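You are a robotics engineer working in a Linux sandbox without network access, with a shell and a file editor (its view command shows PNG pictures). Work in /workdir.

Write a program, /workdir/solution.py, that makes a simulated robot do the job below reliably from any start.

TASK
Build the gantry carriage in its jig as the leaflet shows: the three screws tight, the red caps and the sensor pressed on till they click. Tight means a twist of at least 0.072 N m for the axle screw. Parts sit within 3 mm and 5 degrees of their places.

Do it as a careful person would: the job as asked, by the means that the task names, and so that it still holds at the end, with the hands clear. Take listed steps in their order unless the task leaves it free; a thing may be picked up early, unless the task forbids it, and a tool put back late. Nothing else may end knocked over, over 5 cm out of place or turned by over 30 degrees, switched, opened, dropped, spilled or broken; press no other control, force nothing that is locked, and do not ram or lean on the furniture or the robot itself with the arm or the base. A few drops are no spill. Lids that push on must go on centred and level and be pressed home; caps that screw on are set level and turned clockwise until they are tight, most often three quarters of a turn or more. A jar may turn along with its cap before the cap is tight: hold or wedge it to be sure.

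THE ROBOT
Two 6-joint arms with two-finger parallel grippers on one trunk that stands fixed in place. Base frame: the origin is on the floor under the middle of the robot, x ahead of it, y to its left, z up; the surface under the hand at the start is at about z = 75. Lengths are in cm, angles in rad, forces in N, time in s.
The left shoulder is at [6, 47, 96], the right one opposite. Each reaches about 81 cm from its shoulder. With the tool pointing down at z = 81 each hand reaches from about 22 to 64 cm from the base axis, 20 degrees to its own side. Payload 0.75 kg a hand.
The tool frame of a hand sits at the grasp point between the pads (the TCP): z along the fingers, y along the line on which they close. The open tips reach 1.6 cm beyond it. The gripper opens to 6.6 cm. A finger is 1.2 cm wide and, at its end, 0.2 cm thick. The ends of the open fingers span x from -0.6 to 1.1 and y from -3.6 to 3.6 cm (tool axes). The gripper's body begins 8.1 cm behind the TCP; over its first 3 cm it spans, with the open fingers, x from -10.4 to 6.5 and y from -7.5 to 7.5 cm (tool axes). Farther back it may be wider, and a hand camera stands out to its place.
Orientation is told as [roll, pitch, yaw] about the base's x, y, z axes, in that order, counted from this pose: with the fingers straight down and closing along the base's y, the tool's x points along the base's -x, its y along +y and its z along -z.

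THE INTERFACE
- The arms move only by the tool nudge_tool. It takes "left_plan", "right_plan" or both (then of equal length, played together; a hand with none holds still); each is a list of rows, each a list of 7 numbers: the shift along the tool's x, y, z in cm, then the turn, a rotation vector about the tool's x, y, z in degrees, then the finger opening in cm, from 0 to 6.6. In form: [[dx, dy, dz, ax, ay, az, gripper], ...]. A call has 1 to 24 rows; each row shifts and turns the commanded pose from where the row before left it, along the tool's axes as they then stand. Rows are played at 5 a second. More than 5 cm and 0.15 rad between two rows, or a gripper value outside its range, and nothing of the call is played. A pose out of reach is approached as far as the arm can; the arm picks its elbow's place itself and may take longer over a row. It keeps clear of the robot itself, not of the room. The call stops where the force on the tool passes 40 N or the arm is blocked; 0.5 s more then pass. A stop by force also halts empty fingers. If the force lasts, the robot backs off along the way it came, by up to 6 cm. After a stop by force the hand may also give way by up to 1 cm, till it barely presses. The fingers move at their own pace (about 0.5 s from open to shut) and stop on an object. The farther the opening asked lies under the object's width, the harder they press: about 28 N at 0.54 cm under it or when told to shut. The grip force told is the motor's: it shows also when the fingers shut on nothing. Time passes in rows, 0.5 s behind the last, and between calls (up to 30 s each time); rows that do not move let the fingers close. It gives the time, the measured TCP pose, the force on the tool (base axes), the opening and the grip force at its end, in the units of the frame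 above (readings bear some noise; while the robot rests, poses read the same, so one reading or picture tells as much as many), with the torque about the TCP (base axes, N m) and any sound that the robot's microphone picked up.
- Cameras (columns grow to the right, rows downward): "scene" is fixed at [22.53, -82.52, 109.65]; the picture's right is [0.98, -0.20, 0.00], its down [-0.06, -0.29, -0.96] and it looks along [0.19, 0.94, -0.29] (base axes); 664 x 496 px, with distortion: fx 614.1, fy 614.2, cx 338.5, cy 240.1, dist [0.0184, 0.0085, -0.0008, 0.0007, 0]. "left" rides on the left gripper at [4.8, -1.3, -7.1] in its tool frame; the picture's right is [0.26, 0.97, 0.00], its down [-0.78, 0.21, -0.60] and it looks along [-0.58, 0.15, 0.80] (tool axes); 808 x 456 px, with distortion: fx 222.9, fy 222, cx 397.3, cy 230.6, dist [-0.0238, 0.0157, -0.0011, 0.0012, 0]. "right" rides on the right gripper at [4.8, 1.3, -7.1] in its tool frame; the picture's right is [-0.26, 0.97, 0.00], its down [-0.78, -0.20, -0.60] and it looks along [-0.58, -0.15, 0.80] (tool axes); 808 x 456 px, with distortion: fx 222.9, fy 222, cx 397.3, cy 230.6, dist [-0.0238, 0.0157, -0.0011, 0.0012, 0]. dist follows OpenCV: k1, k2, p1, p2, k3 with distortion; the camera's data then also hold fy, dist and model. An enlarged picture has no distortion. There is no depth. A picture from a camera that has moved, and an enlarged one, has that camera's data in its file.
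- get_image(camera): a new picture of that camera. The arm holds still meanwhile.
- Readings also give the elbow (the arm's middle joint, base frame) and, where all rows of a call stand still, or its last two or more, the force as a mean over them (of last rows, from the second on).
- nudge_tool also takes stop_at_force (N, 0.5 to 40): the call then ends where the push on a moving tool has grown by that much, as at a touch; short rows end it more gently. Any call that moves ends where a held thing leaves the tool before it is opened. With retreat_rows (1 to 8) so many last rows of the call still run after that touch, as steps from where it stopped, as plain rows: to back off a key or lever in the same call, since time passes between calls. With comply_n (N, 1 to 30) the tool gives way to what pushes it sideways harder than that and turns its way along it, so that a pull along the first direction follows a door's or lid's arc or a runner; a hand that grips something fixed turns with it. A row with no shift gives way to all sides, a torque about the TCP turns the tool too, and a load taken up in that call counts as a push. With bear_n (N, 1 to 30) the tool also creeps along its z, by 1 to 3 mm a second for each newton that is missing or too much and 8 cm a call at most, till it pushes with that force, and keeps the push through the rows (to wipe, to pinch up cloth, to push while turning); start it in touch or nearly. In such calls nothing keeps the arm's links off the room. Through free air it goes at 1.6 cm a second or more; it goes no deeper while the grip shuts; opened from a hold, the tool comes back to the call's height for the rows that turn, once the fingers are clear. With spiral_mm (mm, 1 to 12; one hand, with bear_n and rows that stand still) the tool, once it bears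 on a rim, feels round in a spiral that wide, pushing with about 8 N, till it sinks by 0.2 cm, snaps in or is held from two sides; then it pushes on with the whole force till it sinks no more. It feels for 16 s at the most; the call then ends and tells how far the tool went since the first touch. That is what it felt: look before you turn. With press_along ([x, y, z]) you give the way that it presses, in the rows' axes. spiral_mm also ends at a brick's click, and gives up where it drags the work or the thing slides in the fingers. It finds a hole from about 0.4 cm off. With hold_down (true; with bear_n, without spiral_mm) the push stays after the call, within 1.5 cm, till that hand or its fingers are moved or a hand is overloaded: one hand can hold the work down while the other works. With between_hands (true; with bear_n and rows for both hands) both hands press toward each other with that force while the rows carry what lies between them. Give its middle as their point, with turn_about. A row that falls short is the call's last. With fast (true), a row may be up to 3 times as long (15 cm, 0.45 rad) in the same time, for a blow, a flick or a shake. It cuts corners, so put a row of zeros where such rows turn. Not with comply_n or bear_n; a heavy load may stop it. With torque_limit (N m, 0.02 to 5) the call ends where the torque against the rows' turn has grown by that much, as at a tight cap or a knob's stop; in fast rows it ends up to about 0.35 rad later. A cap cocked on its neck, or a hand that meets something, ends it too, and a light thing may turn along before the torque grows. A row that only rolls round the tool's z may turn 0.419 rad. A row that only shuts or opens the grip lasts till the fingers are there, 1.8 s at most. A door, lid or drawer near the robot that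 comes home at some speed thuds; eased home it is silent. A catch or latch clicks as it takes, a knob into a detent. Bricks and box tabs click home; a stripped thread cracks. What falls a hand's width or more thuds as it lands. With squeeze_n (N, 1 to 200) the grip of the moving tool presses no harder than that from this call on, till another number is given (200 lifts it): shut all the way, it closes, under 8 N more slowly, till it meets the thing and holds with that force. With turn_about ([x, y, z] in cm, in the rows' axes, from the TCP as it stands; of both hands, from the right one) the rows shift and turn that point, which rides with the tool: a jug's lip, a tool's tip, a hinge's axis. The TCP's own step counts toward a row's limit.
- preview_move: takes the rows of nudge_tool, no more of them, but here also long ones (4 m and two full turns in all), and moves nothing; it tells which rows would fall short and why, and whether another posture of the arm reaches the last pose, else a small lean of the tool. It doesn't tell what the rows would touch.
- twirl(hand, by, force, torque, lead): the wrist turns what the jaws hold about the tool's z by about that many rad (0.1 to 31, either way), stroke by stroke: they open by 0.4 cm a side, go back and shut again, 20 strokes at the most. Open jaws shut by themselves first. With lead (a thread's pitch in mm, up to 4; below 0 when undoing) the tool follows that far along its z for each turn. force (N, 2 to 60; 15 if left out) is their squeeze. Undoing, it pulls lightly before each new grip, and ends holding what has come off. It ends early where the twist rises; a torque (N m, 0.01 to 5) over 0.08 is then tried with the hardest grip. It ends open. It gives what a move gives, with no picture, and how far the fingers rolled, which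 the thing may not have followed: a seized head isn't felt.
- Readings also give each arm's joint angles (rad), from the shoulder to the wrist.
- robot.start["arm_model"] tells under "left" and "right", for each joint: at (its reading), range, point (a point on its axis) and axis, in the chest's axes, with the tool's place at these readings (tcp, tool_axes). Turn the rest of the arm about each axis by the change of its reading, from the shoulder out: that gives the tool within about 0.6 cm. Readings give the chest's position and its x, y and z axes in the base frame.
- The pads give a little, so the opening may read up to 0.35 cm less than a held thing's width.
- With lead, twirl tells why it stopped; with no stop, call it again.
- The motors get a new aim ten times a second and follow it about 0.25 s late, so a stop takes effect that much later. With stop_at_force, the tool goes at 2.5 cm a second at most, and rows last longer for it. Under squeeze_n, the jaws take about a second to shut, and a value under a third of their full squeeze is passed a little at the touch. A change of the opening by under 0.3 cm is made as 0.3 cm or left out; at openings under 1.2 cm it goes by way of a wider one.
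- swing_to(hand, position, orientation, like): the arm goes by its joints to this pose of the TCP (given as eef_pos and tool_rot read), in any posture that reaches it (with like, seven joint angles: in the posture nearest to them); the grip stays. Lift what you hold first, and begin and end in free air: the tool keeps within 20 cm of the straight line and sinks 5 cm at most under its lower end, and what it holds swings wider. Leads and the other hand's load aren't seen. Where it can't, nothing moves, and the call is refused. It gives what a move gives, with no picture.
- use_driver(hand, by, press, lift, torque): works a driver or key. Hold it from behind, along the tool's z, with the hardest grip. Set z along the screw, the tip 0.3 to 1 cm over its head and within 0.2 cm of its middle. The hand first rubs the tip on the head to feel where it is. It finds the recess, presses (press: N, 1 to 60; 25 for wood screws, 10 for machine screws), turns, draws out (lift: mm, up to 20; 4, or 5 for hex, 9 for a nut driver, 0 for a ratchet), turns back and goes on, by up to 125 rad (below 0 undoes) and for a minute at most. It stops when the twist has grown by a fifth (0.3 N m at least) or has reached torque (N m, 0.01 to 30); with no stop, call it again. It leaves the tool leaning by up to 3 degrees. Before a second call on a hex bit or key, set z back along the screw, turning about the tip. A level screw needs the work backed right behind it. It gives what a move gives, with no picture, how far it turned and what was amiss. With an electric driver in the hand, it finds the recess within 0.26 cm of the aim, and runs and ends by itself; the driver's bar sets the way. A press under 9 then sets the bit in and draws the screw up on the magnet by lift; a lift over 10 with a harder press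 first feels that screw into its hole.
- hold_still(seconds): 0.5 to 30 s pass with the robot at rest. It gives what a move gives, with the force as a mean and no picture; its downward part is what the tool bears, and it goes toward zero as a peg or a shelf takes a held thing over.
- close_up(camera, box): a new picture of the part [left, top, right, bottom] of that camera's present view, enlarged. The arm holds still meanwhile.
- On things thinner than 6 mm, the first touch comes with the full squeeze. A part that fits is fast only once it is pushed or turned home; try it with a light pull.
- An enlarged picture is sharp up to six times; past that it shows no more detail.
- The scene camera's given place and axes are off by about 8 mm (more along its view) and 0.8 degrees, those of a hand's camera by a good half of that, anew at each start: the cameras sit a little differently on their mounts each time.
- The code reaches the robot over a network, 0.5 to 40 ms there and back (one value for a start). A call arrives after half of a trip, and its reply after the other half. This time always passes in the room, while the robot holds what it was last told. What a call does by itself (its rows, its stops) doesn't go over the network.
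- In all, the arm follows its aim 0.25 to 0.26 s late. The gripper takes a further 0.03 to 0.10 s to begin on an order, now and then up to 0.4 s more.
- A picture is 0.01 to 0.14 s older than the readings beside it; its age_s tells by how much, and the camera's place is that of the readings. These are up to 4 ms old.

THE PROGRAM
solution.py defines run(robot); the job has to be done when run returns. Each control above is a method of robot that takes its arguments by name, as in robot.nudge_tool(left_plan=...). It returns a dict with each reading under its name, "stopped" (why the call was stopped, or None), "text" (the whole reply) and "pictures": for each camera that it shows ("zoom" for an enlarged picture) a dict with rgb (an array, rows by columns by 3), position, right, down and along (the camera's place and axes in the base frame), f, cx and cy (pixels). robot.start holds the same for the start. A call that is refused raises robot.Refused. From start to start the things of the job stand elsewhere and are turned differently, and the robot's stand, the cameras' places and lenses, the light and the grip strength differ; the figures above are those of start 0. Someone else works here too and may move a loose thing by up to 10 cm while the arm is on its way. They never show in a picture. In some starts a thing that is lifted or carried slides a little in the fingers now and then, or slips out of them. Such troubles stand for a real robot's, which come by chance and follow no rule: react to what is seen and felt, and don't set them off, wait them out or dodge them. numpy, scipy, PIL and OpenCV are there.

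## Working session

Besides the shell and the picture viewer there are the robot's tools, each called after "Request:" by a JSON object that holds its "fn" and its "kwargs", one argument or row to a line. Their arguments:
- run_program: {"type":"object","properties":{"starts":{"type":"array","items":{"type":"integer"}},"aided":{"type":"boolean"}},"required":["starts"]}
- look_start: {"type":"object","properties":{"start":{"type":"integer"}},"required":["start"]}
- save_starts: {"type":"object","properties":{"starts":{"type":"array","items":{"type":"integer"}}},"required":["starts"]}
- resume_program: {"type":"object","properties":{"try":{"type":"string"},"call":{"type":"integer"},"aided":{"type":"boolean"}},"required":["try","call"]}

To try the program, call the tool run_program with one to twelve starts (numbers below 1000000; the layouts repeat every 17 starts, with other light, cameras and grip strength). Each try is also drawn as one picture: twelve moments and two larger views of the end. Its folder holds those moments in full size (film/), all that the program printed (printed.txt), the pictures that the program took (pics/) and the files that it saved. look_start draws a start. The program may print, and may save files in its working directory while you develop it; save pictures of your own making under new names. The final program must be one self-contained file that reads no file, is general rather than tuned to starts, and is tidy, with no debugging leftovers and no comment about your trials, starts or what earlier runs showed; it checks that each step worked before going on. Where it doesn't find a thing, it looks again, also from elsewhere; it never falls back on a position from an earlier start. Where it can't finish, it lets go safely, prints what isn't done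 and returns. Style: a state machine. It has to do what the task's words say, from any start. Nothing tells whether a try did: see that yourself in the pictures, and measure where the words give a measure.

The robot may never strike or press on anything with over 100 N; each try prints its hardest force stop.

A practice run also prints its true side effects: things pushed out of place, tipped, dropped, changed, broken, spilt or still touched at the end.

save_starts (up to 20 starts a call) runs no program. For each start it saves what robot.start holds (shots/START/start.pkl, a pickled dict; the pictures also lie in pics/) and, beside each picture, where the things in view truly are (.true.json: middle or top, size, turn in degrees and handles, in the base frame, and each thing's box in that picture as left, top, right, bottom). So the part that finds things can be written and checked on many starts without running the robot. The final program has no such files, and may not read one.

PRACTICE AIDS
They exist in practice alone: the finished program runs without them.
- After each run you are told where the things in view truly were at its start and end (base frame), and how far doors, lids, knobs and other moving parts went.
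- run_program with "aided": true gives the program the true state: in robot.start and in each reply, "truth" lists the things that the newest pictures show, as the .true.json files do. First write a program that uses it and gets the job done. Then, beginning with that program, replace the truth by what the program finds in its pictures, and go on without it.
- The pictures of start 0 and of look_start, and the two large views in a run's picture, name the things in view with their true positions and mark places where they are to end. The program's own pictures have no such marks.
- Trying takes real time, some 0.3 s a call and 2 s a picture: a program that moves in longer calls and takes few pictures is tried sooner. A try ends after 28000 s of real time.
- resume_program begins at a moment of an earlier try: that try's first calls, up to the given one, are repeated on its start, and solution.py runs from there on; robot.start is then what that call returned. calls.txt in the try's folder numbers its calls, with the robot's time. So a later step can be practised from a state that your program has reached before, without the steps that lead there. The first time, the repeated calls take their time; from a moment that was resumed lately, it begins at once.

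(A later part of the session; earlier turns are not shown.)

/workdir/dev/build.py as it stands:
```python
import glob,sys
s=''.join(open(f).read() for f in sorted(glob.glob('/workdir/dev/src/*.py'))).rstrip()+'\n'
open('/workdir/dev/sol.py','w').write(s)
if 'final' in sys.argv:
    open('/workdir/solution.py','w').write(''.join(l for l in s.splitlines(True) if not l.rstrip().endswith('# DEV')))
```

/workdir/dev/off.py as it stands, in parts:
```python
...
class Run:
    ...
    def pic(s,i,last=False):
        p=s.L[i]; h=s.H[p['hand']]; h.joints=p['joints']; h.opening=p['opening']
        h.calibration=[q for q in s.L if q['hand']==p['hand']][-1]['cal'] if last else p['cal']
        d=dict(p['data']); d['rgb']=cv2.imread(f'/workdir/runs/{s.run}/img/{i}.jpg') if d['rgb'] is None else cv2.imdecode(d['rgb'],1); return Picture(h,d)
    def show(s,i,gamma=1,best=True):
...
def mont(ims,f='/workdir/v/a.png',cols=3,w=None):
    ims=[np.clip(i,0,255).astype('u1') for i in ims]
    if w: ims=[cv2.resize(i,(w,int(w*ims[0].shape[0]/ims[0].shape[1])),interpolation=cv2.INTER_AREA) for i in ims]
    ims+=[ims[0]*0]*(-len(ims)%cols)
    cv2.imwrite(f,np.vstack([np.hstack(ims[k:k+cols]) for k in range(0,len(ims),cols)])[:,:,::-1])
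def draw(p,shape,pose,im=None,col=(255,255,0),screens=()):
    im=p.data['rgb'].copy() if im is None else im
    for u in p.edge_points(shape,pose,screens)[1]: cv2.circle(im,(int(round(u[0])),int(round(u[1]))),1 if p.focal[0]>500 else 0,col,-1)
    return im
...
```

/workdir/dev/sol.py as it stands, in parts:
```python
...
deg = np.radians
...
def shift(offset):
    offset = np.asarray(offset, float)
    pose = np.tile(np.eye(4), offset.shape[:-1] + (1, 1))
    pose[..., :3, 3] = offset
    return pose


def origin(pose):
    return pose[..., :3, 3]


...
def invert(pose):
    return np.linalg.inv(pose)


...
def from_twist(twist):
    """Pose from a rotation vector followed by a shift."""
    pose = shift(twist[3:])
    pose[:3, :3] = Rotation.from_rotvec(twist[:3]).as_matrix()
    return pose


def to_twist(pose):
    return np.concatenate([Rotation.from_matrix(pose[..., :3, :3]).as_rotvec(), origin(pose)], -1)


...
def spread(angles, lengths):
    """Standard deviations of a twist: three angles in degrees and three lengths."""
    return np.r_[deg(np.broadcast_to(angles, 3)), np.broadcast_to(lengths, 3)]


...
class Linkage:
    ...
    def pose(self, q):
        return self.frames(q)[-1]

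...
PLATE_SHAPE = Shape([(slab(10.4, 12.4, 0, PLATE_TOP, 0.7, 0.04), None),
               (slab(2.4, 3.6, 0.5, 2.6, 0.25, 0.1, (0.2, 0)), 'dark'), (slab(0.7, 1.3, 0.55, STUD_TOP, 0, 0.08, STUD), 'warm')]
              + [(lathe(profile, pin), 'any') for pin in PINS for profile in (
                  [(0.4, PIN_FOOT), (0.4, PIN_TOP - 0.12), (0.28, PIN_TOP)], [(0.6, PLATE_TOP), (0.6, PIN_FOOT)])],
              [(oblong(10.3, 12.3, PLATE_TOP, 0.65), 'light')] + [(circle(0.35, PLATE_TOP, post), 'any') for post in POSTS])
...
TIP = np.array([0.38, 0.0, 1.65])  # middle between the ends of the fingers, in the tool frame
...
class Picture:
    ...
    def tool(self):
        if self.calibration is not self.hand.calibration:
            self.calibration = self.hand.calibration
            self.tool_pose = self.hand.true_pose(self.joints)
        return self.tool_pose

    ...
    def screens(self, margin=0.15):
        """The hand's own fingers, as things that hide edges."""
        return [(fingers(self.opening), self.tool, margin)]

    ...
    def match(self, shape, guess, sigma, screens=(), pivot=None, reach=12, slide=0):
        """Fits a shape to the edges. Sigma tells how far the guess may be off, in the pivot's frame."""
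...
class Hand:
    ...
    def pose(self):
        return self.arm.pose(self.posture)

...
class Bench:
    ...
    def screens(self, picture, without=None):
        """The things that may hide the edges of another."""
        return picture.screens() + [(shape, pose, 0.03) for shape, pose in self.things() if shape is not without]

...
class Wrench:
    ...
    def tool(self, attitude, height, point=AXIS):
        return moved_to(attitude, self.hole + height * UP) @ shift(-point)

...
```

```bash
cd /workdir/dev; cat dbg.py; cat mock.py; cat off.py; cat bn.py; cat lg; cat st.py; cat t32.py; cat t33.py; ls; ls ../runs | tail -20
```

```text
# development helpers (not part of the final program)
import os,sys,pickle,time,io,copy,traceback,zlib,builtins; sys.path.insert(0,'/workdir/dev')
import sol
from sol import *
np.set_printoptions(precision=2,suppress=True,linewidth=220)
LOG=[]; TEXT=[]; LIVE=[]; T0=time.time()
def log(*a):
    f=io.StringIO(); builtins.print(*a,file=f); TEXT.append(f.getvalue()); LIVE and LIVE[0].write(f.getvalue())
sol.print=log
_init=Picture.__init__
def init(self,hand,data):
    _init(self,hand,data)
    if data is not hand.lens:
        d=dict(data); os.makedirs('img',exist_ok=True); cv2.imwrite('img/%d.jpg'%len(LOG),d['rgb'],[cv2.IMWRITE_JPEG_QUALITY,98,cv2.IMWRITE_JPEG_SAMPLING_FACTOR,cv2.IMWRITE_JPEG_SAMPLING_FACTOR_444]); d['rgb']=None
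        self.index=len(LOG); LOG.append(dict(hand=hand.name,joints=hand.joints,opening=hand.opening,data=d,cal=hand.calibration,fits=[],time=hand.reply['time_s']))
        log('      pic #%d'%self.index)
Picture.__init__=init
NAMES={id(s):k.name for k in KINDS for s in (k.shape,k.close_shape)}; NAMES[id(JIG)]='jig'
def note(self,name,m):
    if hasattr(self,'index'): LOG[self.index]['fits'].append((name,m.pose,m.score))
    return m
_match=Picture.match; _ms=Picture.match_screw
Picture.match=lambda self,shape,*a,**k: note(self,NAMES.get(id(shape),'fingers'),_match(self,shape,*a,**k))
Picture.match_screw=lambda self,*a,**k: note(self,'axle screw',_ms(self,*a,**k))
FR=[]; WALL=[]; TRUTH=[]; LIMIT=[900]
_learn=Friction.learn; _follow=Hand.follow
def follow(self,postures,push=None,stride=3.5):
    before=self.joints; aim0=self.aim; _follow(self,postures,push,stride)
    FR.append(dict(hand=self.name,before=before,aim0=aim0,after=self.joints,aim=self.aim,push=push,want=postures[-1]-self.correction(self.joints),prev=postures[-2]-self.correction(self.joints) if len(postures)>1 else before,load=self.arm.load(self.joints),time=self.reply['time_s'],force=self.force))
Hand.follow=follow
class Proxy:
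    def __init__(s,robot,calls=0): s.robot=robot; s.calls=calls; s.start=robot.start; s.Refused=robot.Refused; s.time=0
    def __getattr__(s,name):
        def f(**k):
            if time.time()-T0>LIMIT[0]: raise RuntimeError('watchdog')
            s.calls+=1; t0=time.time(); r=getattr(s.robot,name)(**k); WALL.append((s.calls,name,r.get('time_s',s.time)-s.time,time.time()-t0)); s.time=r.get('time_s',s.time)
            if r.get('truth') and r.get('pictures'): t=r['truth']; TRUTH.append((len(LOG),s.calls,t['things'] if isinstance(t,dict) else t))
            odd=[l for l in r['text'].splitlines() if not l.startswith(('time_s','left_','right_','chest ','left joints','right joints','stops so far','stopped in'))] if name in('nudge_tool','swing_to','hold_still') else []
            if odd or r['stopped']: log('      !!',s.calls,(r['stopped'] or '')[:70],odd)
            return r
        return f
class P(pickle.Pickler):
    def persistent_id(s,o):
        if isinstance(o,Proxy): return 'robot'
        if isinstance(o,Kind): return 'K'+o.name
        if isinstance(o,Shape) and o in dict(JIG_FITTINGS): return 'F%d'%list(dict(JIG_FITTINGS)).index(o)
        if isinstance(o,State): return 'S'+o.name
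class U(pickle.Unpickler):
    def persistent_load(s,i): return s.proxy if i=='robot' else JIG_FITTINGS[int(i[1])][0] if i[0]=='F' else State[i[1:]] if i[0]=='S' else next(k for k in KINDS if k.name==i[1:])
def dump(A):
    for h in A.hands: h.reply={k:v for k,v in h.reply.items() if k!='pictures'}; h.lens['rgb']=np.zeros_like(h.lens['rgb'])
    c=A.bench.carving; cells=c.cells; c.cells=None
    f=io.BytesIO(); P(f).dump(A); c.cells=cells; return zlib.compress(f.getvalue(),1)
def load(run,call,proxy=None):
    u=U(io.BytesIO(zlib.decompress(pickle.load(open(f'/workdir/runs/{run}/marks.pkl','rb'))[call]))); u.proxy=proxy; A=u.load()
    A.bench.carving.cells=Carving(A.bench.level).cells
    S={x.name:x for x in leaflet()}; A.steps=list(S.values())[list(S).index(A.steps[0].name):] if A.steps else []; A.step=A.step and S[A.step.name]
    class R0: start=pickle.load(open(f'/workdir/runs/{run}/data.pkl','rb'))['start']
    F=Assembly(R0)
    if 'hand' not in vars(A) and A.move: A.hand,A.part=A.move.hand,A.move.part
    for h in A.hands:
        if h.friction.state.shape!=Friction().state.shape: h.friction=Friction()
    for new,old in ((F,A),*zip(F.hands,A.hands)):
        for k,v in vars(new).items():
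            if not hasattr(old,k): setattr(old,k,v)
    return A
def drive(robot,resume=None,until=lambda A:False,extra=None,pre=None):
    LIVE.append(open('log.txt','w',buffering=1))
    R=Proxy(robot,resume[-1] if resume else 0); marks={}; A=load(*resume[:2],R) if resume else Assembly(R)
    if resume and len(resume)>2:
        for h in A.hands: h.read(robot.start); h.aim=h.resting_aim()
    if resume:
        for h in A.hands: h.reply['time_s']=0
    if pre: pre(A)
    try:
        while A.state is not State.DONE and not until(A):
            if A.bench: marks[R.calls]=dump(A)
            log(A.state.name,'call',R.calls,'t',R.time,'w',round(time.time()-T0),A.step.name if A.step and A.state.name in('PLAN','TAKE_STANCE') else '')
            A.advance()
        if extra: marks[R.calls]=dump(A); log('EXTRA call',R.calls); extra(A)
    except Trouble as e: log('TROUBLE',e)
    except Exception: log(traceback.format_exc()[-900:])
    finally:
        pickle.dump(marks,open('marks.pkl','wb')); pickle.dump(FR,open('fr.pkl','wb')); pickle.dump(WALL,open('wall.pkl','wb'))
        start=dict(robot.start)
        if resume: start=pickle.load(open(f'/workdir/runs/{resume[0]}/data.pkl','rb'))['start']
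        pickle.dump(dict(pics=LOG,start=start,truth=TRUTH,**(dict(parts=[(p.kind.name,p.pose) for p in A.bench.parts],jig=A.bench.jig,heights=A.bench.carving.heights(A.bench.things())) if A.bench else dict(jig=None))),open('data.pkl','wb'))
        print('left',len(A.steps),A.state.name,'calls',R.calls,'cpu',round(time.process_time()),'wall',round(time.time()-T0),'recov',sum(t.startswith('RECOVER') for t in TEXT),'|',TEXT[-1].strip()[-150:])
# dry run of the state machine on a kinematic stand-in: catches plain programming errors
import sys,traceback
from t23 import *
import builtins
class Mock:
    class Refused(Exception): pass
    def __init__(s,start):
        s.start=start; s.pose={}; s.w={}; s.calls=0
        for n,side in(('left',1),('right',-1)):
            s.pose[n]=shift([29,45*side,103])@pointing(0); s.w[n]=0.
    def reply(s,stopped=None,text=''):
        s.calls+=1; r=dict(text=text,stopped=stopped,time_s=0,pictures={k:s.start['pictures']['left'] for k in('left','right','zoom')})
        for n in s.pose:
            r[n+'_eef_pos']=origin(s.pose[n]); r[n+'_tool_rot']=Rotation.from_matrix((s.pose[n]@pointing(0))[:3,:3]).as_euler('xyz')
            r[n+'_width']=s.w[n]; r[n+'_contact_force']=np.zeros(3); r[n+'_ft_torque']=np.zeros(3)
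        return r
    def swing_to(s,hand,position,orientation,like):
        assert np.isfinite(position).all()
        p=shift(position); p[:3,:3]=Rotation.from_euler('xyz',orientation).as_matrix(); s.pose[hand]=p@pointing(0); return s.reply()
    def nudge_tool(s,left_plan=None,right_plan=None,**k):
        n='left' if left_plan else 'right'; rows=left_plan or right_plan; assert len(rows)<=24 and np.isfinite(rows).all()
        for r in rows: s.pose[n]=s.pose[n]@from_twist(np.r_[deg(r[3:6]),r[:3]]); assert 0<=r[6]<=6.6
        g=rows[-1][6]; st=A.state.name
        if g==0 and st=='RUN_DOWN': g=0.77
        elif g==0 and A.move and st not in('PRESS','INSPECT'): g=A.move.grasp.width-0.12
        s.w[n]=g
        return s.reply('torque' if 'torque_limit' in k else None,'click' if st=='PRESS' else '')
    def get_image(s,**k): return s.reply()
    close_up=get_image
for run in sys.argv[1:]:
    hands,B=bench(run); R=Mock(pickle.load(open(f'/workdir/shots/0/start.pkl','rb'))); A=Assembly(R); A.bench=B; A.state=State.NEXT_STEP
    Picture.__init__=dbg_init=__import__('dbg')._init
    Picture.match=lambda self,shape,guess,*a,**k: Match(guess,0.9)
    Picture.match_screw=lambda self,guesses,*a,**k: Match(guesses[0],0.9)
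    Picture.slide_onto=lambda *a,**k:(np.zeros(3),0,1)
    Bench.scan=lambda *a:None; Friction.offset=lambda *a:np.zeros(6); Hand.COMPLIANCE=Hand.COMPLIANCE*0.01
    GAPS={}
    def head(self): k=self.step.name.split()[-2]; GAPS[k]=max(GAPS.get(k,0.57)-0.07,0); return GAPS[k]
    Assembly.sight_head=head
    sol.print=lambda *a: builtins.print(*a) if a[0][0]!=' ' or 'move' in a[0] else None
    for h in A.hands: h.read(R.reply()); h.anchor()
    t0=time.time(); seq=[]
    while A.state is not State.DONE: seq.append(A.state.name); A.advance()
    print(run,'left',len(A.steps),'calls',R.calls,'%.0fs'%(time.time()-t0),dict(Counter(seq)))
# offline helpers: replay saved pictures
import sys,pickle,json,glob,time; sys.path.insert(0,'/workdir/dev')
from sol import *
np.set_printoptions(precision=2,suppress=True,linewidth=220)
KN={k.name:k for k in KINDS}
class Run:
    def __init__(s,run):
        s.run=run; s.D=pickle.load(open(f'/workdir/runs/{run}/data.pkl','rb')); s.start=s.D['start']; s.no=int(run.split('start')[1])
        s.H={n:Hand(s,n) for n in('left','right')}; s.L=s.D['pics']
    def pic(s,i,last=False):
        p=s.L[i]; h=s.H[p['hand']]; h.joints=p['joints']; h.opening=p['opening']
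        h.calibration=[q for q in s.L if q['hand']==p['hand']][-1]['cal'] if last else p['cal']
        d=dict(p['data']); d['rgb']=cv2.imread(f'/workdir/runs/{s.run}/img/{i}.jpg') if d['rgb'] is None else cv2.imdecode(d['rgb'],1); return Picture(h,d)
    def show(s,i,gamma=1,best=True):
        p=s.pic(i); im=(255*(p.data['rgb']/255.)**gamma).astype('u1'); F={}
        for n,pose,sc in s.L[i]['fits']:
            if n not in F or sc>F[n][1] or not best: F[n]=(pose,sc)
        for k,(n,(pose,sc)) in enumerate(F.items()):
            draw(p,JIG if n=='jig' else fingers(p.opening) if n=='fingers' else KN[n].close_shape,pose,im)
            cv2.putText(im,f'{n} {sc:.2f}',(5,50+25*k),0,.8,(255,255,0),2)
        cv2.putText(im,f'#{i} {p.hand.name} t={s.L[i]["time"]}',(5,22),0,.8,(255,255,0),2)
        return im
def truth(start):
    T={}
    for f in glob.glob(f'/workdir/shots/{start%17}/pics/*.true.json'):
        for t in json.load(open(f))['things']: T[tuple(t['centre'])]=t
    return list(T.values())
def mont(ims,f='/workdir/v/a.png',cols=3,w=None):
    ims=[np.clip(i,0,255).astype('u1') for i in ims]
    if w: ims=[cv2.resize(i,(w,int(w*ims[0].shape[0]/ims[0].shape[1])),interpolation=cv2.INTER_AREA) for i in ims]
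    ims+=[ims[0]*0]*(-len(ims)%cols)
    cv2.imwrite(f,np.vstack([np.hstack(ims[k:k+cols]) for k in range(0,len(ims),cols)])[:,:,::-1])
def draw(p,shape,pose,im=None,col=(255,255,0),screens=()):
    im=p.data['rgb'].copy() if im is None else im
    for u in p.edge_points(shape,pose,screens)[1]: cv2.circle(im,(int(round(u[0])),int(round(u[1]))),1 if p.focal[0]>500 else 0,col,-1)
    return im
if __name__=='__main__':
    # off.py RUN indices cols width gamma
    R=Run(sys.argv[1]); I=eval('np.r_[%s]'%sys.argv[2]); a=sys.argv[3:]+[3,600,1][len(sys.argv)-3:]
    mont([R.show(i%len(R.L),float(a[2])) for i in I],cols=int(a[0]),w=int(a[1]))
from dbg import *
import sol
sol.print=lambda *a:None
KN={k.name:k for k in KINDS}; BN=pickle.load(open('/workdir/dev/benches.pkl','rb'))
class R0: start=pickle.load(open('/workdir/shots/0/start.pkl','rb'))
def bench(L):
    d=BN[L]; B=Bench(d['jig']); B.parts=[Part(KN[n],p) for n,p in d['parts']]; B.carving.shown=d['shown']; B.carving.views=d['views']
    for p in B.parts: p.pose=lifted(p.pose,B.level-apply(p.pose,p.kind.shape.points)[:,2].min())
    hands=[Hand(R0,'left'),Hand(R0,'right')]
    for h in hands: h.joints=parked(h)
    return hands,B
def built(B):
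    return [Part(s.kind,(B.jig@shift(4.5*UP) if s.on_plate else B.jig)@s.place,True) for s in leaflet() if s.gap is None]
#!/bin/bash
# lg RUN [from-pattern] : the log without servo steps
sed -n "/${2:-.}/,\$p" /workdir/runs/$1/log.txt | grep -v "^      ${3:-step}" | awk '/^      pic/{p=$2;next} /^(      way|APPROACH|PICK|NEXT_STEP|INSPECT)/{next} {sub(/^ +/," ");gsub(/ +/," ");print $0 (p?" " p:"");p=""}' | cut -c1-150
# per-run digest: attempts per part, recoveries
import sys,re,glob
for d in sorted(glob.glob(f'/workdir/runs/{sys.argv[1]}_*')):
    out=''; step=''
    for l in open(d+'/log.txt'):
        m=re.match(r'(PLAN|TAKE_STANCE) call \d+ t (\S+) w \d+ (.*)',l)
        if m and m[3]!=step:
            step=m[3]; w=step.split(); out+=' '+(w[0][:2].upper() if w[0] in('starting','tightening') else [x for x in w if x in('spacer','wheel','plate','screw','idler','cap','sensor')][-1][:2])
        if m:=re.match(r'\s+attempts (\d+)',l): out+=m[1]
        if 'move' in l and 'False' in l: out+='r'
        if l.startswith('RECOVER'): out+='!'
        if l.startswith('SEARCH'): out+='?'
        if l.startswith('PRESS'): out+='p'
        if l.startswith('SHIFT'): out+='s'
        if 'pinch gap' in l: out+='.'
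        if 'bearing twist' in l: out+='b'
    print(d.split('start')[1],'L%d'%(int(d.split('start')[1])%17),re.sub(r'([.b])\1{2,}',lambda m:m[1]+'x%d'%len(m[0]),out))
from bn import *
for L in map(int,sys.argv[1:] or sorted(BN)):
    hands,B=bench(L); out=''; t0=time.time(); S=[s for s in leaflet() if s.gap is None]
    for p in B.loose():
        p.pose=p.kind.settled(p.pose,B.level)
        last=max(i for i,s in enumerate(S) if s.kind is p.kind)
        r=Relief(B,p,[(q.kind.shape,q.pose) for q in built(B)[:last]]); c=picking_costs(hands,r,p,p.kind).min()
        if c>8:
            r=Relief(B,p); m=plan_clearing(hands,r,p); T=m.source@m.grasp.pose; h=m.hand
            out+='\n   %s %s %.0f -> %.1f'%(p.kind.name,p.middle[:2].round(),c,m.cost)
            if np.isfinite(m.cost):
                out+=' %s lean %.0f gcost %.1f w %.1f room %.2f to %s'%(h.name,np.degrees(angle_between(T[:3,2],-UP)),m.grasp.cost,m.grasp.width,r.room(h,h.arm.solve(T)[None],gripper_cloud(h,m.grasp.width+GAP,True))[0],origin(m.target)[:2].round())
    print('L%d'%L,origin(B.jig)[:2].round(),'%.0fs'%(time.time()-t0),out,flush=True)
from bn import *
from why import why
for a in sys.argv[1:]:
    L,*xy=a.split(':'); hands,B=bench(int(L)); print('L',L,origin(B.jig))
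    for c in xy:
        x,y=map(float,c.split(',')); s=min(B.loose(),key=lambda p:norm(p.middle[:2]-[x,y]))
        if s.kind in(SCREW,SENSOR): print('axis',s.pose[:3,2])
        for h in hands: why([h],Relief(B,s),replace(s.kind,folds=1,grasps=rough_grasps(s)),s.pose,n=6)
__pycache__
an1.py
an2.py
an3.py
an4.py
an5.py
an6.py
bench.py
benches.pkl
bn.py
build.py
calib0.py
dbg.py
ed.py
edge.py
fix.py
geo.py
geo2.py
geo3.py
geo4.py
geo5.py
geo6.py
img
kin.py
lg
m.py
mock.py
mont.py
off.py
p.py
p1.py
p2.py
p3.py
p4.py
p5.py
p6.py
p7.py
p8.py
p9.py
plotq.py
reb.py
rect.py
rs
sol.py
src
src_bak_0500
src_bak_051
st.py
st2.py
t1.py
t10.py
t11.py
t12.py
t13.py
t14.py
t15.py
t16.py
t17.py
t18.py
t19.py
t2.py
t20.py
t21.py
t22.py
t23.py
t24.py
t25.py
t3.py
t30.py
t31.py
t32.py
t33.py
t34.py
t35.py
t36.py
t37.py
t38.py
t39.py
t4.py
t5.py
t6.py
t7.py
t8.py
t9.py
topdown.py
u1.py
u2.py
u3.py
u4.py
u5.py
u6.py
u7.py
u8.py
v1.py
v2.py
v3.py
v4.py
why.py
x0.pkl
049_start111
049_start112
049_start115
049_start116
049_start117
050_start119
050_start120
050_start121
050_start122
050_start123
050_start124
050_start125
050_start126
050_start131
050_start132
050_start134
050_start135
051_start17
051_start29
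051_start32
```

```bash
cd /workdir; ls start0/pics; python3 dev/st.py 050; cat dev/why.py; cat dev/t23.py | head -30; cat dev/m.py
```

```text
000_left.json
000_left.png
000_right.json
000_right.png
000_scene.json
000_scene.png
119 L0  sp1 sp1 sp1 wh1 wh1 wh1 sp1 sp1 sp1 pl scr1 ST.. scr1 ST.. scr1 ST. TI.x7bb TI.x8bx6!.bb TI.x6bb id1 id1 serr1pppppp
120 L1  sp1 sp1 sp1 wh3 wh6 wh2 sp1 sp1 sp1 pl!s sc1 ST.. scr1 ST. scr!r!r!r!r!r!r!r!r!r!r!r!r!
121 L2  sp1 sp1 sp1 wh1 wh1 wh1 sp1 sp3 sp1 pl scr1 ST. sc1 ST. scrrrrr1 ST. TI.x7bb TI.x7bb TI.x7bb id1 id1 se?????
122 L3  sp1 sp1 sp1 wh1 wh1 wh?????
123 L4  sp1 sp1 sp1 wh1 wh1 wh?1 spr1 sp1 sp1 pls scr!r1 ST.. scr1 ST.x4 sc?????
124 L5  sp1 sp1 sp1 wh1 wh1 wh1 sp1 sp1 sp1 pls sc1 ST. scr1 ST.. scr1 ST.. TI.x6bx6 TI.x6bb TI.x7bx3 id2 id1 serr1pppppp
125 L6  sp1 sp2 sp1 wh1 wh1 wh1 sp1 sp4 sp1 pl!?!!!!!!!!!!!!
126 L7  sp1 sp2 sp2 wh3 wh2 wh1 sp1 sp1 sp1 pl!!!!!!!!!!!!!
131 L12  sp1 sp1 sp1 wh1 wh1 wh1 sp1 sp1 sp1 pl!!! scr1 ST.. scr1 ST. scr1 ST. TI.x7bb TI.x7bx3 TI.x6bb id1 id1 serr1pppppp
132 L13 !!!
134 L15  sp1 sp1 sp1 wh1 wh1 wh1 sp1 sp1 sp1 pl!? sc1 ST. scr1 ST. scr1 ST.. TI.x7bb TI.x7bb TI.x7bb id1 id1 serr!r1pppppp
135 L16  sp1 sp1 sp1 wh1 wh1 wh1 sp1 sp1 sp1 pl scr1 ST.. scr1 ST.. sc?r!????
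from sol import *
from builtins import print
def why(hands,relief,kind,pose,rise=3,n=4):
    out=[]
    for hand in hands:
        tools=pose@kind.symmetries[:,None]@np.array([g.pose for g in kind.grasps])
        for s,g in zip(*np.nonzero((abs(tools[...,2,1])<0.52)&(tools[...,2,2]<-0.57))):
            T=tools[s,g]; q=hand.arm.solve(T); st=max(hand.arm.strain(q),hand.arm.strain(hand.arm.solve(shift(rise*UP)@T)))
            if not np.isfinite(st): continue
            c=gripper_cloud(hand,kind.grasps[g].width+GAP,kind.grasps[g].rough); P=apply(T,c[:,:3]); P2=P-c[:,4:]*UP
            r=relief.distance(P2)-c[:,3]; k=r.argmin()
            out.append((r[k]+0.001*(P2[k,2]-75),hand.name,g,"w%.1f roll %.0f yaw %.0f"%(kind.grasps[g].width,np.degrees(T[2,1]),np.degrees(heading(T[:3,2]))),round(float(st),1),round(np.degrees(angle_between(T[:3,2],-UP))),c[k,:3],P[k]))
    out.sort(key=lambda o:-o[0]); print(kind.name,origin(pose),len(out),'reachable')
    for o in out[:n]: print('   %.2f'%o[0],*o[1:])
from dbg import *
import sol
from why import why
sol.print=lambda *a:None
from off import Run,KN
def bench(run):
    D=pickle.load(open(f'/workdir/runs/{run}/data.pkl','rb'))
    R=Run(run); hands=list(R.H.values())
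    B=Bench(D['jig']); B.parts=[Part(KN[n],p) for n,p in D['parts']]
    for i,p in enumerate(R.L):
        if np.any(p['data'].get('dist',0)) and p['cal'].any(): P=R.pic(i); B.follow(P); B.carving.add(P,P.silhouette(B.things(jig_slide=B.jig_slide),4))
    for h in hands: h.calibration=np.zeros(18); h.joints=parked(h)
    return hands,B
if __name__=='__main__':
  hands,B=bench(sys.argv[1])
  s=B.loose(SENSOR)[0]; print(s.pose)
  why(hands,Relief(B,s),SENSOR,s.pose)
  for st in leaflet():
    seat=(B.jig@shift(4.5*UP) if st.on_plate else B.jig)@st.place
    if st.gap is None:
        if st.kind is SENSOR: break
        p=(B.loose(st.kind) or [Part(st.kind,seat)])[0]; p.pose=seat; p.fitted=True
  why(hands,Relief(B,s),SENSOR,seat,n=10)
  for h in hands:
    a=grasp_costs(h,Relief(B,s),SENSOR,seat,2.2,True).min(0); b=grasp_costs(h,Relief(B,s),SENSOR,s.pose,3).min(0)
    print(h.name); print(np.c_[np.arange(-120,121,10),a[:25],b[:25]].T)
# m.py "run:idx,idx run:idx" cols width gamma
from off import *
ims=[]
for spec in sys.argv[1].split():
    run,idx=spec.split(':'); R=Run(run if 'start' in run else run.replace('_','_start'))
    ims+=[R.show(i%len(R.L),float(sys.argv[4]) if len(sys.argv)>4 else 1) for i in eval('np.r_[%s]'%idx.replace('-',':'))]
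mont(ims,cols=int(sys.argv[2]),w=int(sys.argv[3]))
```

View /workdir/start0/pics/000_scene.png

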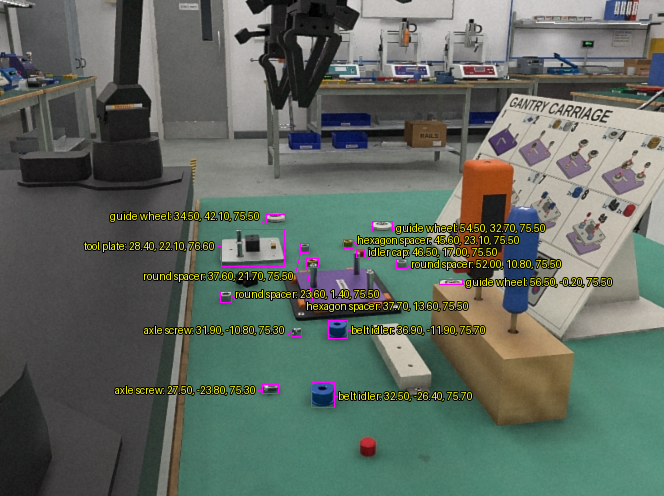

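```bash
cd /workdir; for s in 119 120 125 126; do echo "== $s"; dev/lg 050_start$s "PLAN.*tool plate" | head -42 | cut -c1-130; done
```

```text
== 119
PLAN call 388 t 457.2 w 696 tool plate
 move left True 1.5 [28.36 22.13 75.14] [39.46 0.85 79.58] tilts [10, 10]
 located 0.92 [ 0.24 -0.47 0.94] #126
 gripped 2.39 [0.26 0.38 0.53]
 held 0.88 [ 0.21 -0.06 -0.07] [-0.07 -0.04 0.44] #127
LAY_PLATE call 400 t 467.3 w 708 
 support 0.95 [ 0.89 -1.42 1.44] [ 0.08 -0.63 0.12] #128
 support 0.93 [0.7 0.27 0.34] [ 0.33 0.08 -0.26] #129
 held 0.88 [ 0.16 -0.04 -0.05] [-0.03 0.37 0.07] #130
 unmoved 0.86
 laid [ 0.33 0. -0.69] [0.13 0.19 0.02]
 support 0.95 [ 0.81 -1.6 0.04] [ 0.2 0.22 -0.12] #131
 plate 0.93 [-0.39 0.11 0.58] [-0.01 0.03 -0.05]
 support 0.95 [ 1.31 -1. -3.1 ] [-0.68 -0.96 0.07] #132
 plate 0.41 [ 0.82 0.1 -0.04] [0. 0.02 0.21]
 worst hole 0.04
STEP_DONE call 423 t 491.0 w 759 
PLAN call 423 t 491.0 w 759 axle screw in the rear left post
 move right False 11.3 [32.22 -9.99 75.3 ] [ 31.39 -18.68 75.3 ] tilts [7, 7]
 edges 0.55 [-0.11 0.53 -0.76] #134
 located 0.97 [ 1.04 -2.03 0. ]
 edges 0.71 [-0.13 0.14 0.2 ] #135
 located 0.97 [-0.11 0.09 0.2 ]
 gripped 0.78 [ 0.77 -1.91 2.49]
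 held 0.98 [-0.15 -0.5 -0.4 ] [-2.99 0.26 1.93] #136
SET_DOWN call 439 t 511.9 w 784 
 held 0.79 [-0.6 0.07 -0.27] [-1.08 -3.57 -0.71] #137
 unmoved 0.98
PLAN call 448 t 523.1 w 799 axle screw in the rear left post
 move left True 5.1 [ 31.37 -18.66 75.45] [43.04 5.06 79.58] tilts [38, 40]
 edges 0.67 [ 1.91 -2.3 -2.2 ] #139
 located 0.95 [ 1.76 -0. -2.2 ]
 edges 0.68 [-0.28 1.14 0.43] #140
 located 0.92 [-0.32 -0.16 0.43]
 gripped 0.78 [-2.27 0.33 0.04]
 held 0.88 [ 0.96 -0.41 1.26] [1. 0.62 0.94] #141
FIT call 464 t 541.8 w 820 
 held 0.97 [ 0.12 -0.17 -0.11] [-0.56 0.1 1.61] #142
 unmoved 0.93
 support 0.92 [ 0.33 -1.48 1.8 ] [ 0.27 0.06 -0.19] #143
 wobble [-0.16 -0.09 1.54] [0.03 0.38 0.13] [-4.4 2.8 2.7]
 wobble [-0.15 -0.02 -1.85] [ 0.42 0.28 -0.35] [ 3.6 -1.9 1.4]
== 120
PLAN call 450 t 507.2 w 842 tool plate
 move left True 1.3 [27.78 19.29 75.19] [39.01 -4.14 79.56] tilts [20, 20]
 located 0.95 [-0.89 1.08 -0.16] #140
 gripped 2.38 [ 0.52 -0.17 -0.4 ]
 held 0.91 [ 1.34 -0. 0.04] [-0.01 0.4 -0.33] #141
LAY_PLATE call 464 t 521.7 w 857 
 support 0.91 [-2.84 -2.19 -1.96] [ 0.34 0.56 -0.22] #142
 support 0.92 [ 0.86 -0.1 -0.26] [-0.04 0.5 -0.18] #143
 held 0.43 [-2.06 -0.56 2.38] [ 1.61 0.66 -0.16] #144
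 unmoved 0.17
tool plate: the tool plate does not sit between the fingers
RECOVER call 474 t 535.7 w 888 
SET_DOWN call 475 t 537.2 w 892 
 held 0.32 [ 1.85 0.58 -0.45] [ -0.44 -10.45 0.19] #145
 unmoved 0.12
PLAN call 485 t 550.0 w 913 tool plate
 move left True 1.8 [27.63 19.33 75.06] [39.01 -4.14 79.56] tilts [30, 30]
 located 0.96 [-1.3 1.29 1.32] #147
 gripped 3.56 [-0.03 0.21 -1.29]
 held 0.91 [-0.22 0.04 -0.26] [-0.08 -0.12 -0.2 ] #148
LAY_PLATE call 499 t 562.1 w 932 
 support 0.92 [ 2.25 -0.6 0.37] [-0.01 0.02 0.1 ] #149
 held 0.91 [0.01 0.01 0.01] [ 0.04 -0.03 -0.01] #150
 unmoved 0.90
 laid [ 1.22 -0.31 -0.8 ] [0.12 0.4 0.47]
 support 0.84 [1.83 0.21 1.58] [-0.55 -0.13 -0.02] #151
 plate 0.94 [ 0.38 -0.8 0.45] [ 0.09 -0. 0.05]
 worst hole 0.09
SHIFT_PLATE call 522 t 588.0 w 998 
 support 0.94 [0.92 0.32 1.11] [ 0.09 -0.29 0.12] #152
 gripped 3.56 [-0.77 -0.2 -1.73]
 held 0.88 [-0.68 0.01 -0.23] [-0.29 -0.11 0.02] #153
 laid [0.23 0.1 0.02] [-0.05 0.42 0.06]
 support 0.84 [1.87 0.35 2.01] [-0.7 -0.53 0.09] #154
 plate 0.94 [-0.1 0.23 0. ] [0.18 0.04 0.03]
 worst hole 0.03
STEP_DONE call 550 t 611.3 w 1083 
PLAN call 550 t 611.3 w 1083 axle screw in the rear left post
 move right True 6.1 [ 35.62 -27.59 75.28] [42.58 0.11 79.56] tilts [28, 50]
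 edges 0.57 [ 0.55 -0.31 -0.34] #156
 located 0.94 [-0.61 0.26 0. ]
 edges 0.56 [ 0.21 -0.49 -0.24] #157
== 125
PLAN call 420 t 490.3 w 791 tool plate
 move left True 2.3 [36.71 17.28 75.26] [44.66 -4.27 79.53] tilts [30, 30]
 located 0.96 [-3.58 0.06 -5.77] #134
 gripped 2.38 [ 0.56 -0.4 -0.36]
 !! 429 stopped in row 4 (left hand): the held thing left the tool; the commanded pose is now the measured one []
tool plate: the left arm was stopped: stopped in row 4 (left hand): the held thing left the tool; the commanded pose is now the me
RECOVER call 430 t 501.4 w 803 
PLAN call 435 t 505.1 w 806 tool plate #135
 no move for []
SEARCH call 435 t 505.1 w 806 
 identify tool plate 0.86 1.00 [36.01 18. 76.88] #137
 identify idler cap 1.00 0.95 [56.84 -7.04 75.33] #147
 identify round spacer 0.13 0.34 [ 47.06 -31.73 75.59] #152
 identify axle screw 0.65 0.37 [ 46.72 -31.7 75.42]
 identify idler cap 0.30 0.75 [56.54 -7.62 75.35] #156
 identify hexagon spacer 0.48 0.45 [ 54.16 -17.53 75.54] #160
PLAN call 520 t 592.7 w 898 tool plate #164
 move left True 2.3 [36. 17.47 75.33] [44.66 -4.27 79.53] tilts [30, 30]
 located 0.95 [ 0.75 -0.3 -6.1 ] #166
 gripped 2.38 [-0.52 0.77 -0.24]
 held 0.92 [-0.59 -0.22 0.56] [ 0.34 -0.58 0.34] #167
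LAY_PLATE call 531 t 603.4 w 912 
 support 0.96 [ 0.28 -2.35 -0.83] [-0.21 0.36 -0.36] #168
 held 0.51 [0.89 0.69 3.09] [-0.73 1.79 -0.64] #169
 unmoved 0.13
 laid [-0.61 1.79 -5.24] [ 0.54 0.37 -0. ]
 support 0.77 [-0.22 -2.44 -0.82] [-0.13 -0.47 -0.22] #170
 plate 0.36 [ 3.78 -6.44 -0.12] [0.01 0.01 0.54]
tool plate: the plate cannot be seen on the posts
RECOVER call 554 t 629.2 w 983 
 support 0.92 [ 0.18 -2.52 -1.39] [-0.13 -0.29 -0.11] #172
 plate 0.34 [ 3.59 -6.4 0.01] [0. 0. 0.64]
tool plate: the plate cannot be seen on the posts
RECOVER call 562 t 636.0 w 990 
 identify round spacer 0.07 0.39 [ 54.24 -13.79 75.54] #174
 identify axle screw 0.70 0.37 [ 54.22 -13.02 75.42]
 identify axle screw 0.66 0.65 [61.27 -1.37 75.73] #175
 support 0.97 [ 0.32 -2.08 -0.51] [ 0.04 -0.36 -0.29] #176
 plate 0.33 [ 3.43 -6.36 0.1 ] [-0.01 0. 0.56]
tool plate: the plate cannot be seen on the posts
RECOVER call 572 t 642.5 w 997 
 identify round spacer 0.04 0.51 [54.81 -6.21 75.53] #179
== 126
PLAN call 444 t 518.0 w 793 tool plate
 move left True 1.1 [34.76 22.37 75.23] [39.2 0.86 79.54] tilts [15, 15]
 located 0.90 [ 1.08 -1.34 -1.65] #147
 gripped 2.38 [ 0.06 0.66 -0.18]
 held 0.90 [0.87 0.01 0.41] [ 0.01 0.15 -0.02] #148
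LAY_PLATE call 457 t 533.6 w 810 
 support 0.78 [ 0.1 -0.44 0.38] [ 0.23 0.2 -0.33] #149
 support 0.40 [10.54 -5.02 -3.55] [ 0.18 -0.06 -0.28] #150
tool plate: the carriage cannot be made out
RECOVER call 463 t 542.3 w 845 
SET_DOWN call 464 t 544.5 w 848 
 held 0.87 [-0.39 0.04 -4.54] [ 0.03 -1.37 -0.27] #151
 unmoved 0.26
PLAN call 473 t 553.8 w 864 tool plate
 move left True 1.4 [34.77 22.29 75.04] [39.2 0.86 79.54] tilts [10, 10]
 located 0.91 [0.52 0.04 0.34] #153
 gripped 3.57 [-0.26 0.33 0.04]
 held 0.90 [-0.08 0.13 0.25] [-0.08 -0.07 -0.11] #154
LAY_PLATE call 485 t 569.8 w 882 
 support 0.67 [ 2.38 -10.47 -7.47] [0.65 0.41 0.06] #155
 held 0.83 [ 0.21 0.05 -0.11] [0.16 0.21 0.18] #156
 unmoved 0.77
 laid [ -3.58 2.83 -14.46] [ 1.11 0.51 -0.14]
 support 0.89 [ 0.65 0.58 -0.26] [-0.1 -0.19 -0.03] #157
 plate 0.35 [ 3.71 -5.49 0.19] [-0.01 -0.01 -0.71]
tool plate: the plate cannot be seen on the posts
RECOVER call 507 t 590.2 w 960 
 identify guide wheel 0.05 0.27 [ 43.97 -10.4 75.57] #159
 identify belt idler 0.24 0.74 [27.08 10.6 75.93] #160
 support 0.88 [0.09 0.36 0.5 ] [-0.27 -0.23 -0.07] #161
 plate 0.27 [-1.39 -5.05 0.03] [-0.01 -0.01 -1.73]
tool plate: the plate cannot be seen on the posts
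RECOVER call 517 t 596.6 w 967 
 identify guide wheel 0.04 0.28 [ 44.02 -10.32 75.61] #163
 support 0.80 [0.17 0.68 0.54] [-0.6 -0.3 -0. ] #165
 plate 0.35 [ 1.78 -5.17 0.06] [ 0.01 -0.01 -2.22]
tool plate: the plate cannot be seen on the posts
RECOVER call 527 t 603.0 w 975 
 identify guide wheel 0.06 0.49 [ 44.83 -10.43 75.57] #167
 identify guide wheel 0.08 0.35 [ 37.5 -11.32 75.57] #168
 identify belt idler 0.26 0.74 [27.16 10.63 75.97] #169
 support 0.85 [0.51 0.81 0.12] [-0.19 -0.33 0.04] #170
```

```bash
cd /workdir/dev; python3 build.py; cat > t40.py <<'E'
from off import *
import sol; sol.print=lambda *a:None
def best(R,i): return max([f for f in R.L[i]['fits'] if f[0]=='tool plate'],key=lambda f:f[2])[1]
ims=[]
for run,a,b,grasp in (('050_start120',141,144,0),('050_start120',141,145,0),('050_start125',167,169,0),('050_start126',148,151,0),('050_start119',127,130,0)):
    R=Run(run); p=R.pic(a); in_hand=invert(p.tool)@best(R,a); p=R.pic(b); t0=time.time()
    pivot=p.tool@shift(TIP); scale=p.focal[0]/10
    options=dict(screens=p.screens(0.08),pivot=pivot,reach=int(0.07*scale)+3)
    G=[pivot@from_twist(np.r_[0,deg(pitch),0,0,0,z])@invert(pivot)@p.tool@in_hand for pitch in(0,-10,10,-20,20) for z in (0,0.5,1.0)]
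    out=[]
    for sl in (0,int(0.35*scale),int(1.0*scale)):
        M=[p.match(PLATE_SHAPE,g,spread((1,6,1),(0.4,0.04,0.4)),slide=sl,**options) for g in G]
        m=max(M,key=lambda m:m.score); out.append('%d: %.2f n%d'%(sl,m.score,sum(x.score>m.score-0.05 for x in M)))
    print(run,b,'f%.0f'%p.focal[0],out,10*(origin(invert(p.tool)@m.pose)-origin(in_hand)),np.degrees(to_twist(invert(p.tool)@m.pose@invert(in_hand))[:3]),'%.1fs'%(time.time()-t0))
    ims.append(draw(p,PLATE_SHAPE,m.pose,screens=p.screens()))
mont(ims[:4],cols=2,w=640)
for run in sorted(glob.glob('/workdir/runs/050_*'))[:8]:
    R=Run(run.split('/')[-1]); print([ (1e3*[q for q in R.L if q['hand']==h][-1]['cal'][7:11]).round(1) for h in('left','right')])
E
python3 t40.py; head -30 ../runs/050_start132/log.txt | cut -c1-150
```

```text
050_start120 144 f261 ['0: 0.90 n3', '9: 0.90 n4', '26: 0.90 n2'] [-1.79 -0.02  5.61] [-0.08  0.84 -0.03] 1.5s
050_start120 145 f261 ['0: 0.94 n2', '9: 0.94 n3', '26: 0.93 n2'] [-2.31 -0.1  12.46] [0.22 1.61 0.08] 1.4s
050_start125 169 f252 ['0: 0.95 n5', '8: 0.95 n4', '25: 0.95 n4'] [0.45 0.15 6.22] [-0.28  3.05 -0.5 ] 1.3s
050_start126 151 f274 ['0: 0.86 n1', '9: 0.87 n3', '27: 0.87 n5'] [-0.38  0.04 -4.58] [ 0.04 -1.39 -0.27] 1.4s
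050_start119 130 f273 ['0: 0.88 n2', '9: 0.89 n4', '27: 0.89 n3'] [ 0.16 -0.04 -0.05] [-0.02  0.38  0.07] 1.5s
[array([ 0.4,  0.1,  1.3, -0.4]), array([ 1. ,  0.3,  1.6, -0.5])]
[array([ 0. , -0. , -0.7,  0.3]), array([ 0.6, -0.2, -0.8, -1.8])]
[array([ 0.4, -0.2,  0.2, -1.4]), array([-0.2,  0.1, -0.9, -0.1])]
[array([ 0.2, -0.3,  0.9, -0.8]), array([ 0.3,  0.2, -3.9, -0. ])]
[array([1.1, 0.3, 3.1, 0.1]), array([ 0.4,  0.1, -1. , -1.8])]
[array([-0.1, -0.2, -0.4, -1.3]), array([-0.2, -0. , -1.6, -0.4])]
[array([-1.2, -0.6,  0.5, -0.8]), array([-1.1, -0.4, -3.1, -1.2])]
[array([-0.4, -0.1, -2.3,  0.4]), array([-0.3, -0. , -1.8, -0.6])]
PREPARE call 0 t 0 w 0 
      pic #0
      pic #1
      pic #2
      pic #3
      pic #4
      pic #5
      pic #6
      pic #7
      pic #8
      pic #9
      pic #10
      pic #11
      pic #12
      pic #13
      pic #14
      pic #15
lower round spacer on the rear left post: the left hand could not be calibrated on the jig
RECOVER call 70 t 83.1 w 90 
PREPARE call 70 t 83.1 w 90 
      pic #16
      pic #17
      pic #18
      pic #19
      pic #20
      pic #21
      pic #22
      pic #23
      pic #24
      pic #25
```

View /workdir/v/a.png

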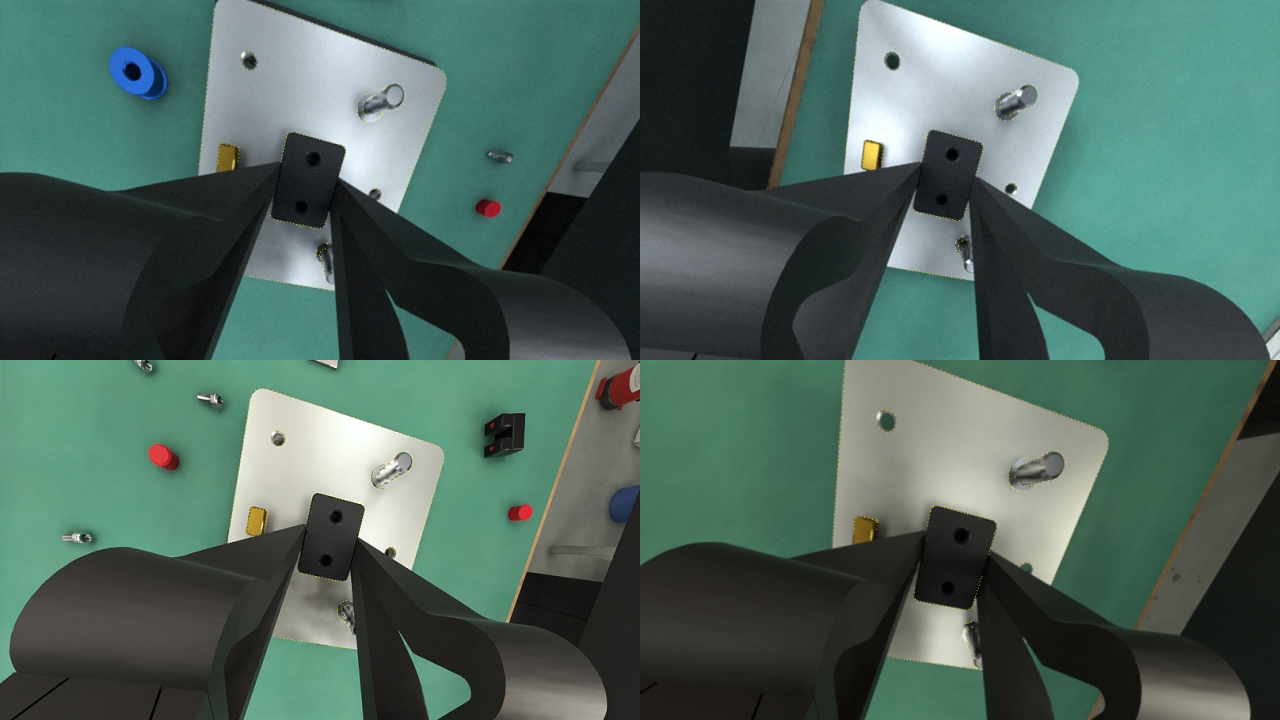

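```bash
cd /workdir/dev; cat > t41.py <<'E'
from off import *
import sol; sol.print=lambda *a:None
R=Run('050_start132')
print([ (i,round(max([f[2] for f in p['fits']] or [0]),2)) for i,p in enumerate(R.L[:16])])
mont([R.show(i) for i in (0,3)]+[Run('050_start119').show(0),Run('050_start120').show(0)],cols=2,w=560)
for run in sorted(glob.glob('/workdir/runs/050_*')):
    R=Run(run.split('/')[-1]); print(run[-3:],[ (round(max([f[2] for f in p['fits']] or [0]),2),(10*origin(invert(R.pic(i).tool)@max(p['fits'],key=lambda f:f[2])[1])).round(0)) for i,p in enumerate(R.L[:12]) if p['fits'] and p['fits'][0][0]=='fingers'][:2])
E
python3 t41.py
```

```text
[(0, 0.43), (1, 0.43), (2, 0.45), (3, 0.36), (4, 0.38), (5, 0.43), (6, 0.58), (7, 0.43), (8, 0.42), (9, 0.39), (10, 0.37), (11, 0.42), (12, 0.93), (13, 0.91), (14, 0.91), (15, 0.89)]
119 [(1.0, array([-5., -1., -2.])), (0.98, array([-2., -6., -0.]))]
120 [(1.0, array([ 3., -3., -5.])), (1.0, array([-7.,  0.,  1.]))]
121 [(0.98, array([-2., -2.,  0.])), (0.99, array([-2.,  3.,  3.]))]
122 [(1.0, array([-1., -1., -1.])), (0.98, array([-4., -0.,  3.]))]
123 [(1.0, array([-4.,  6.,  3.])), (0.99, array([-8., -2.,  8.]))]
124 [(0.97, array([-0.,  3., -5.])), (1.0, array([ 0.,  0., -0.]))]
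125 [(1.0, array([-0.,  1., -2.])), (0.98, array([0., 2., 7.]))]
126 [(0.99, array([ 2., -1., -1.])), (0.99, array([1., 0., 3.]))]
131 [(1.0, array([ 2.,  2., -2.])), (0.99, array([-1.,  0.,  4.]))]
132 [(0.43, array([ 1.,  7., 12.])), (0.43, array([ 1.,  7., 12.]))]
134 [(1.0, array([ 5., -4., -7.])), (1.0, array([-2.,  0., -1.]))]
135 [(1.0, array([-3.,  0.,  6.])), (0.99, array([-4.,  3.,  1.]))]
```

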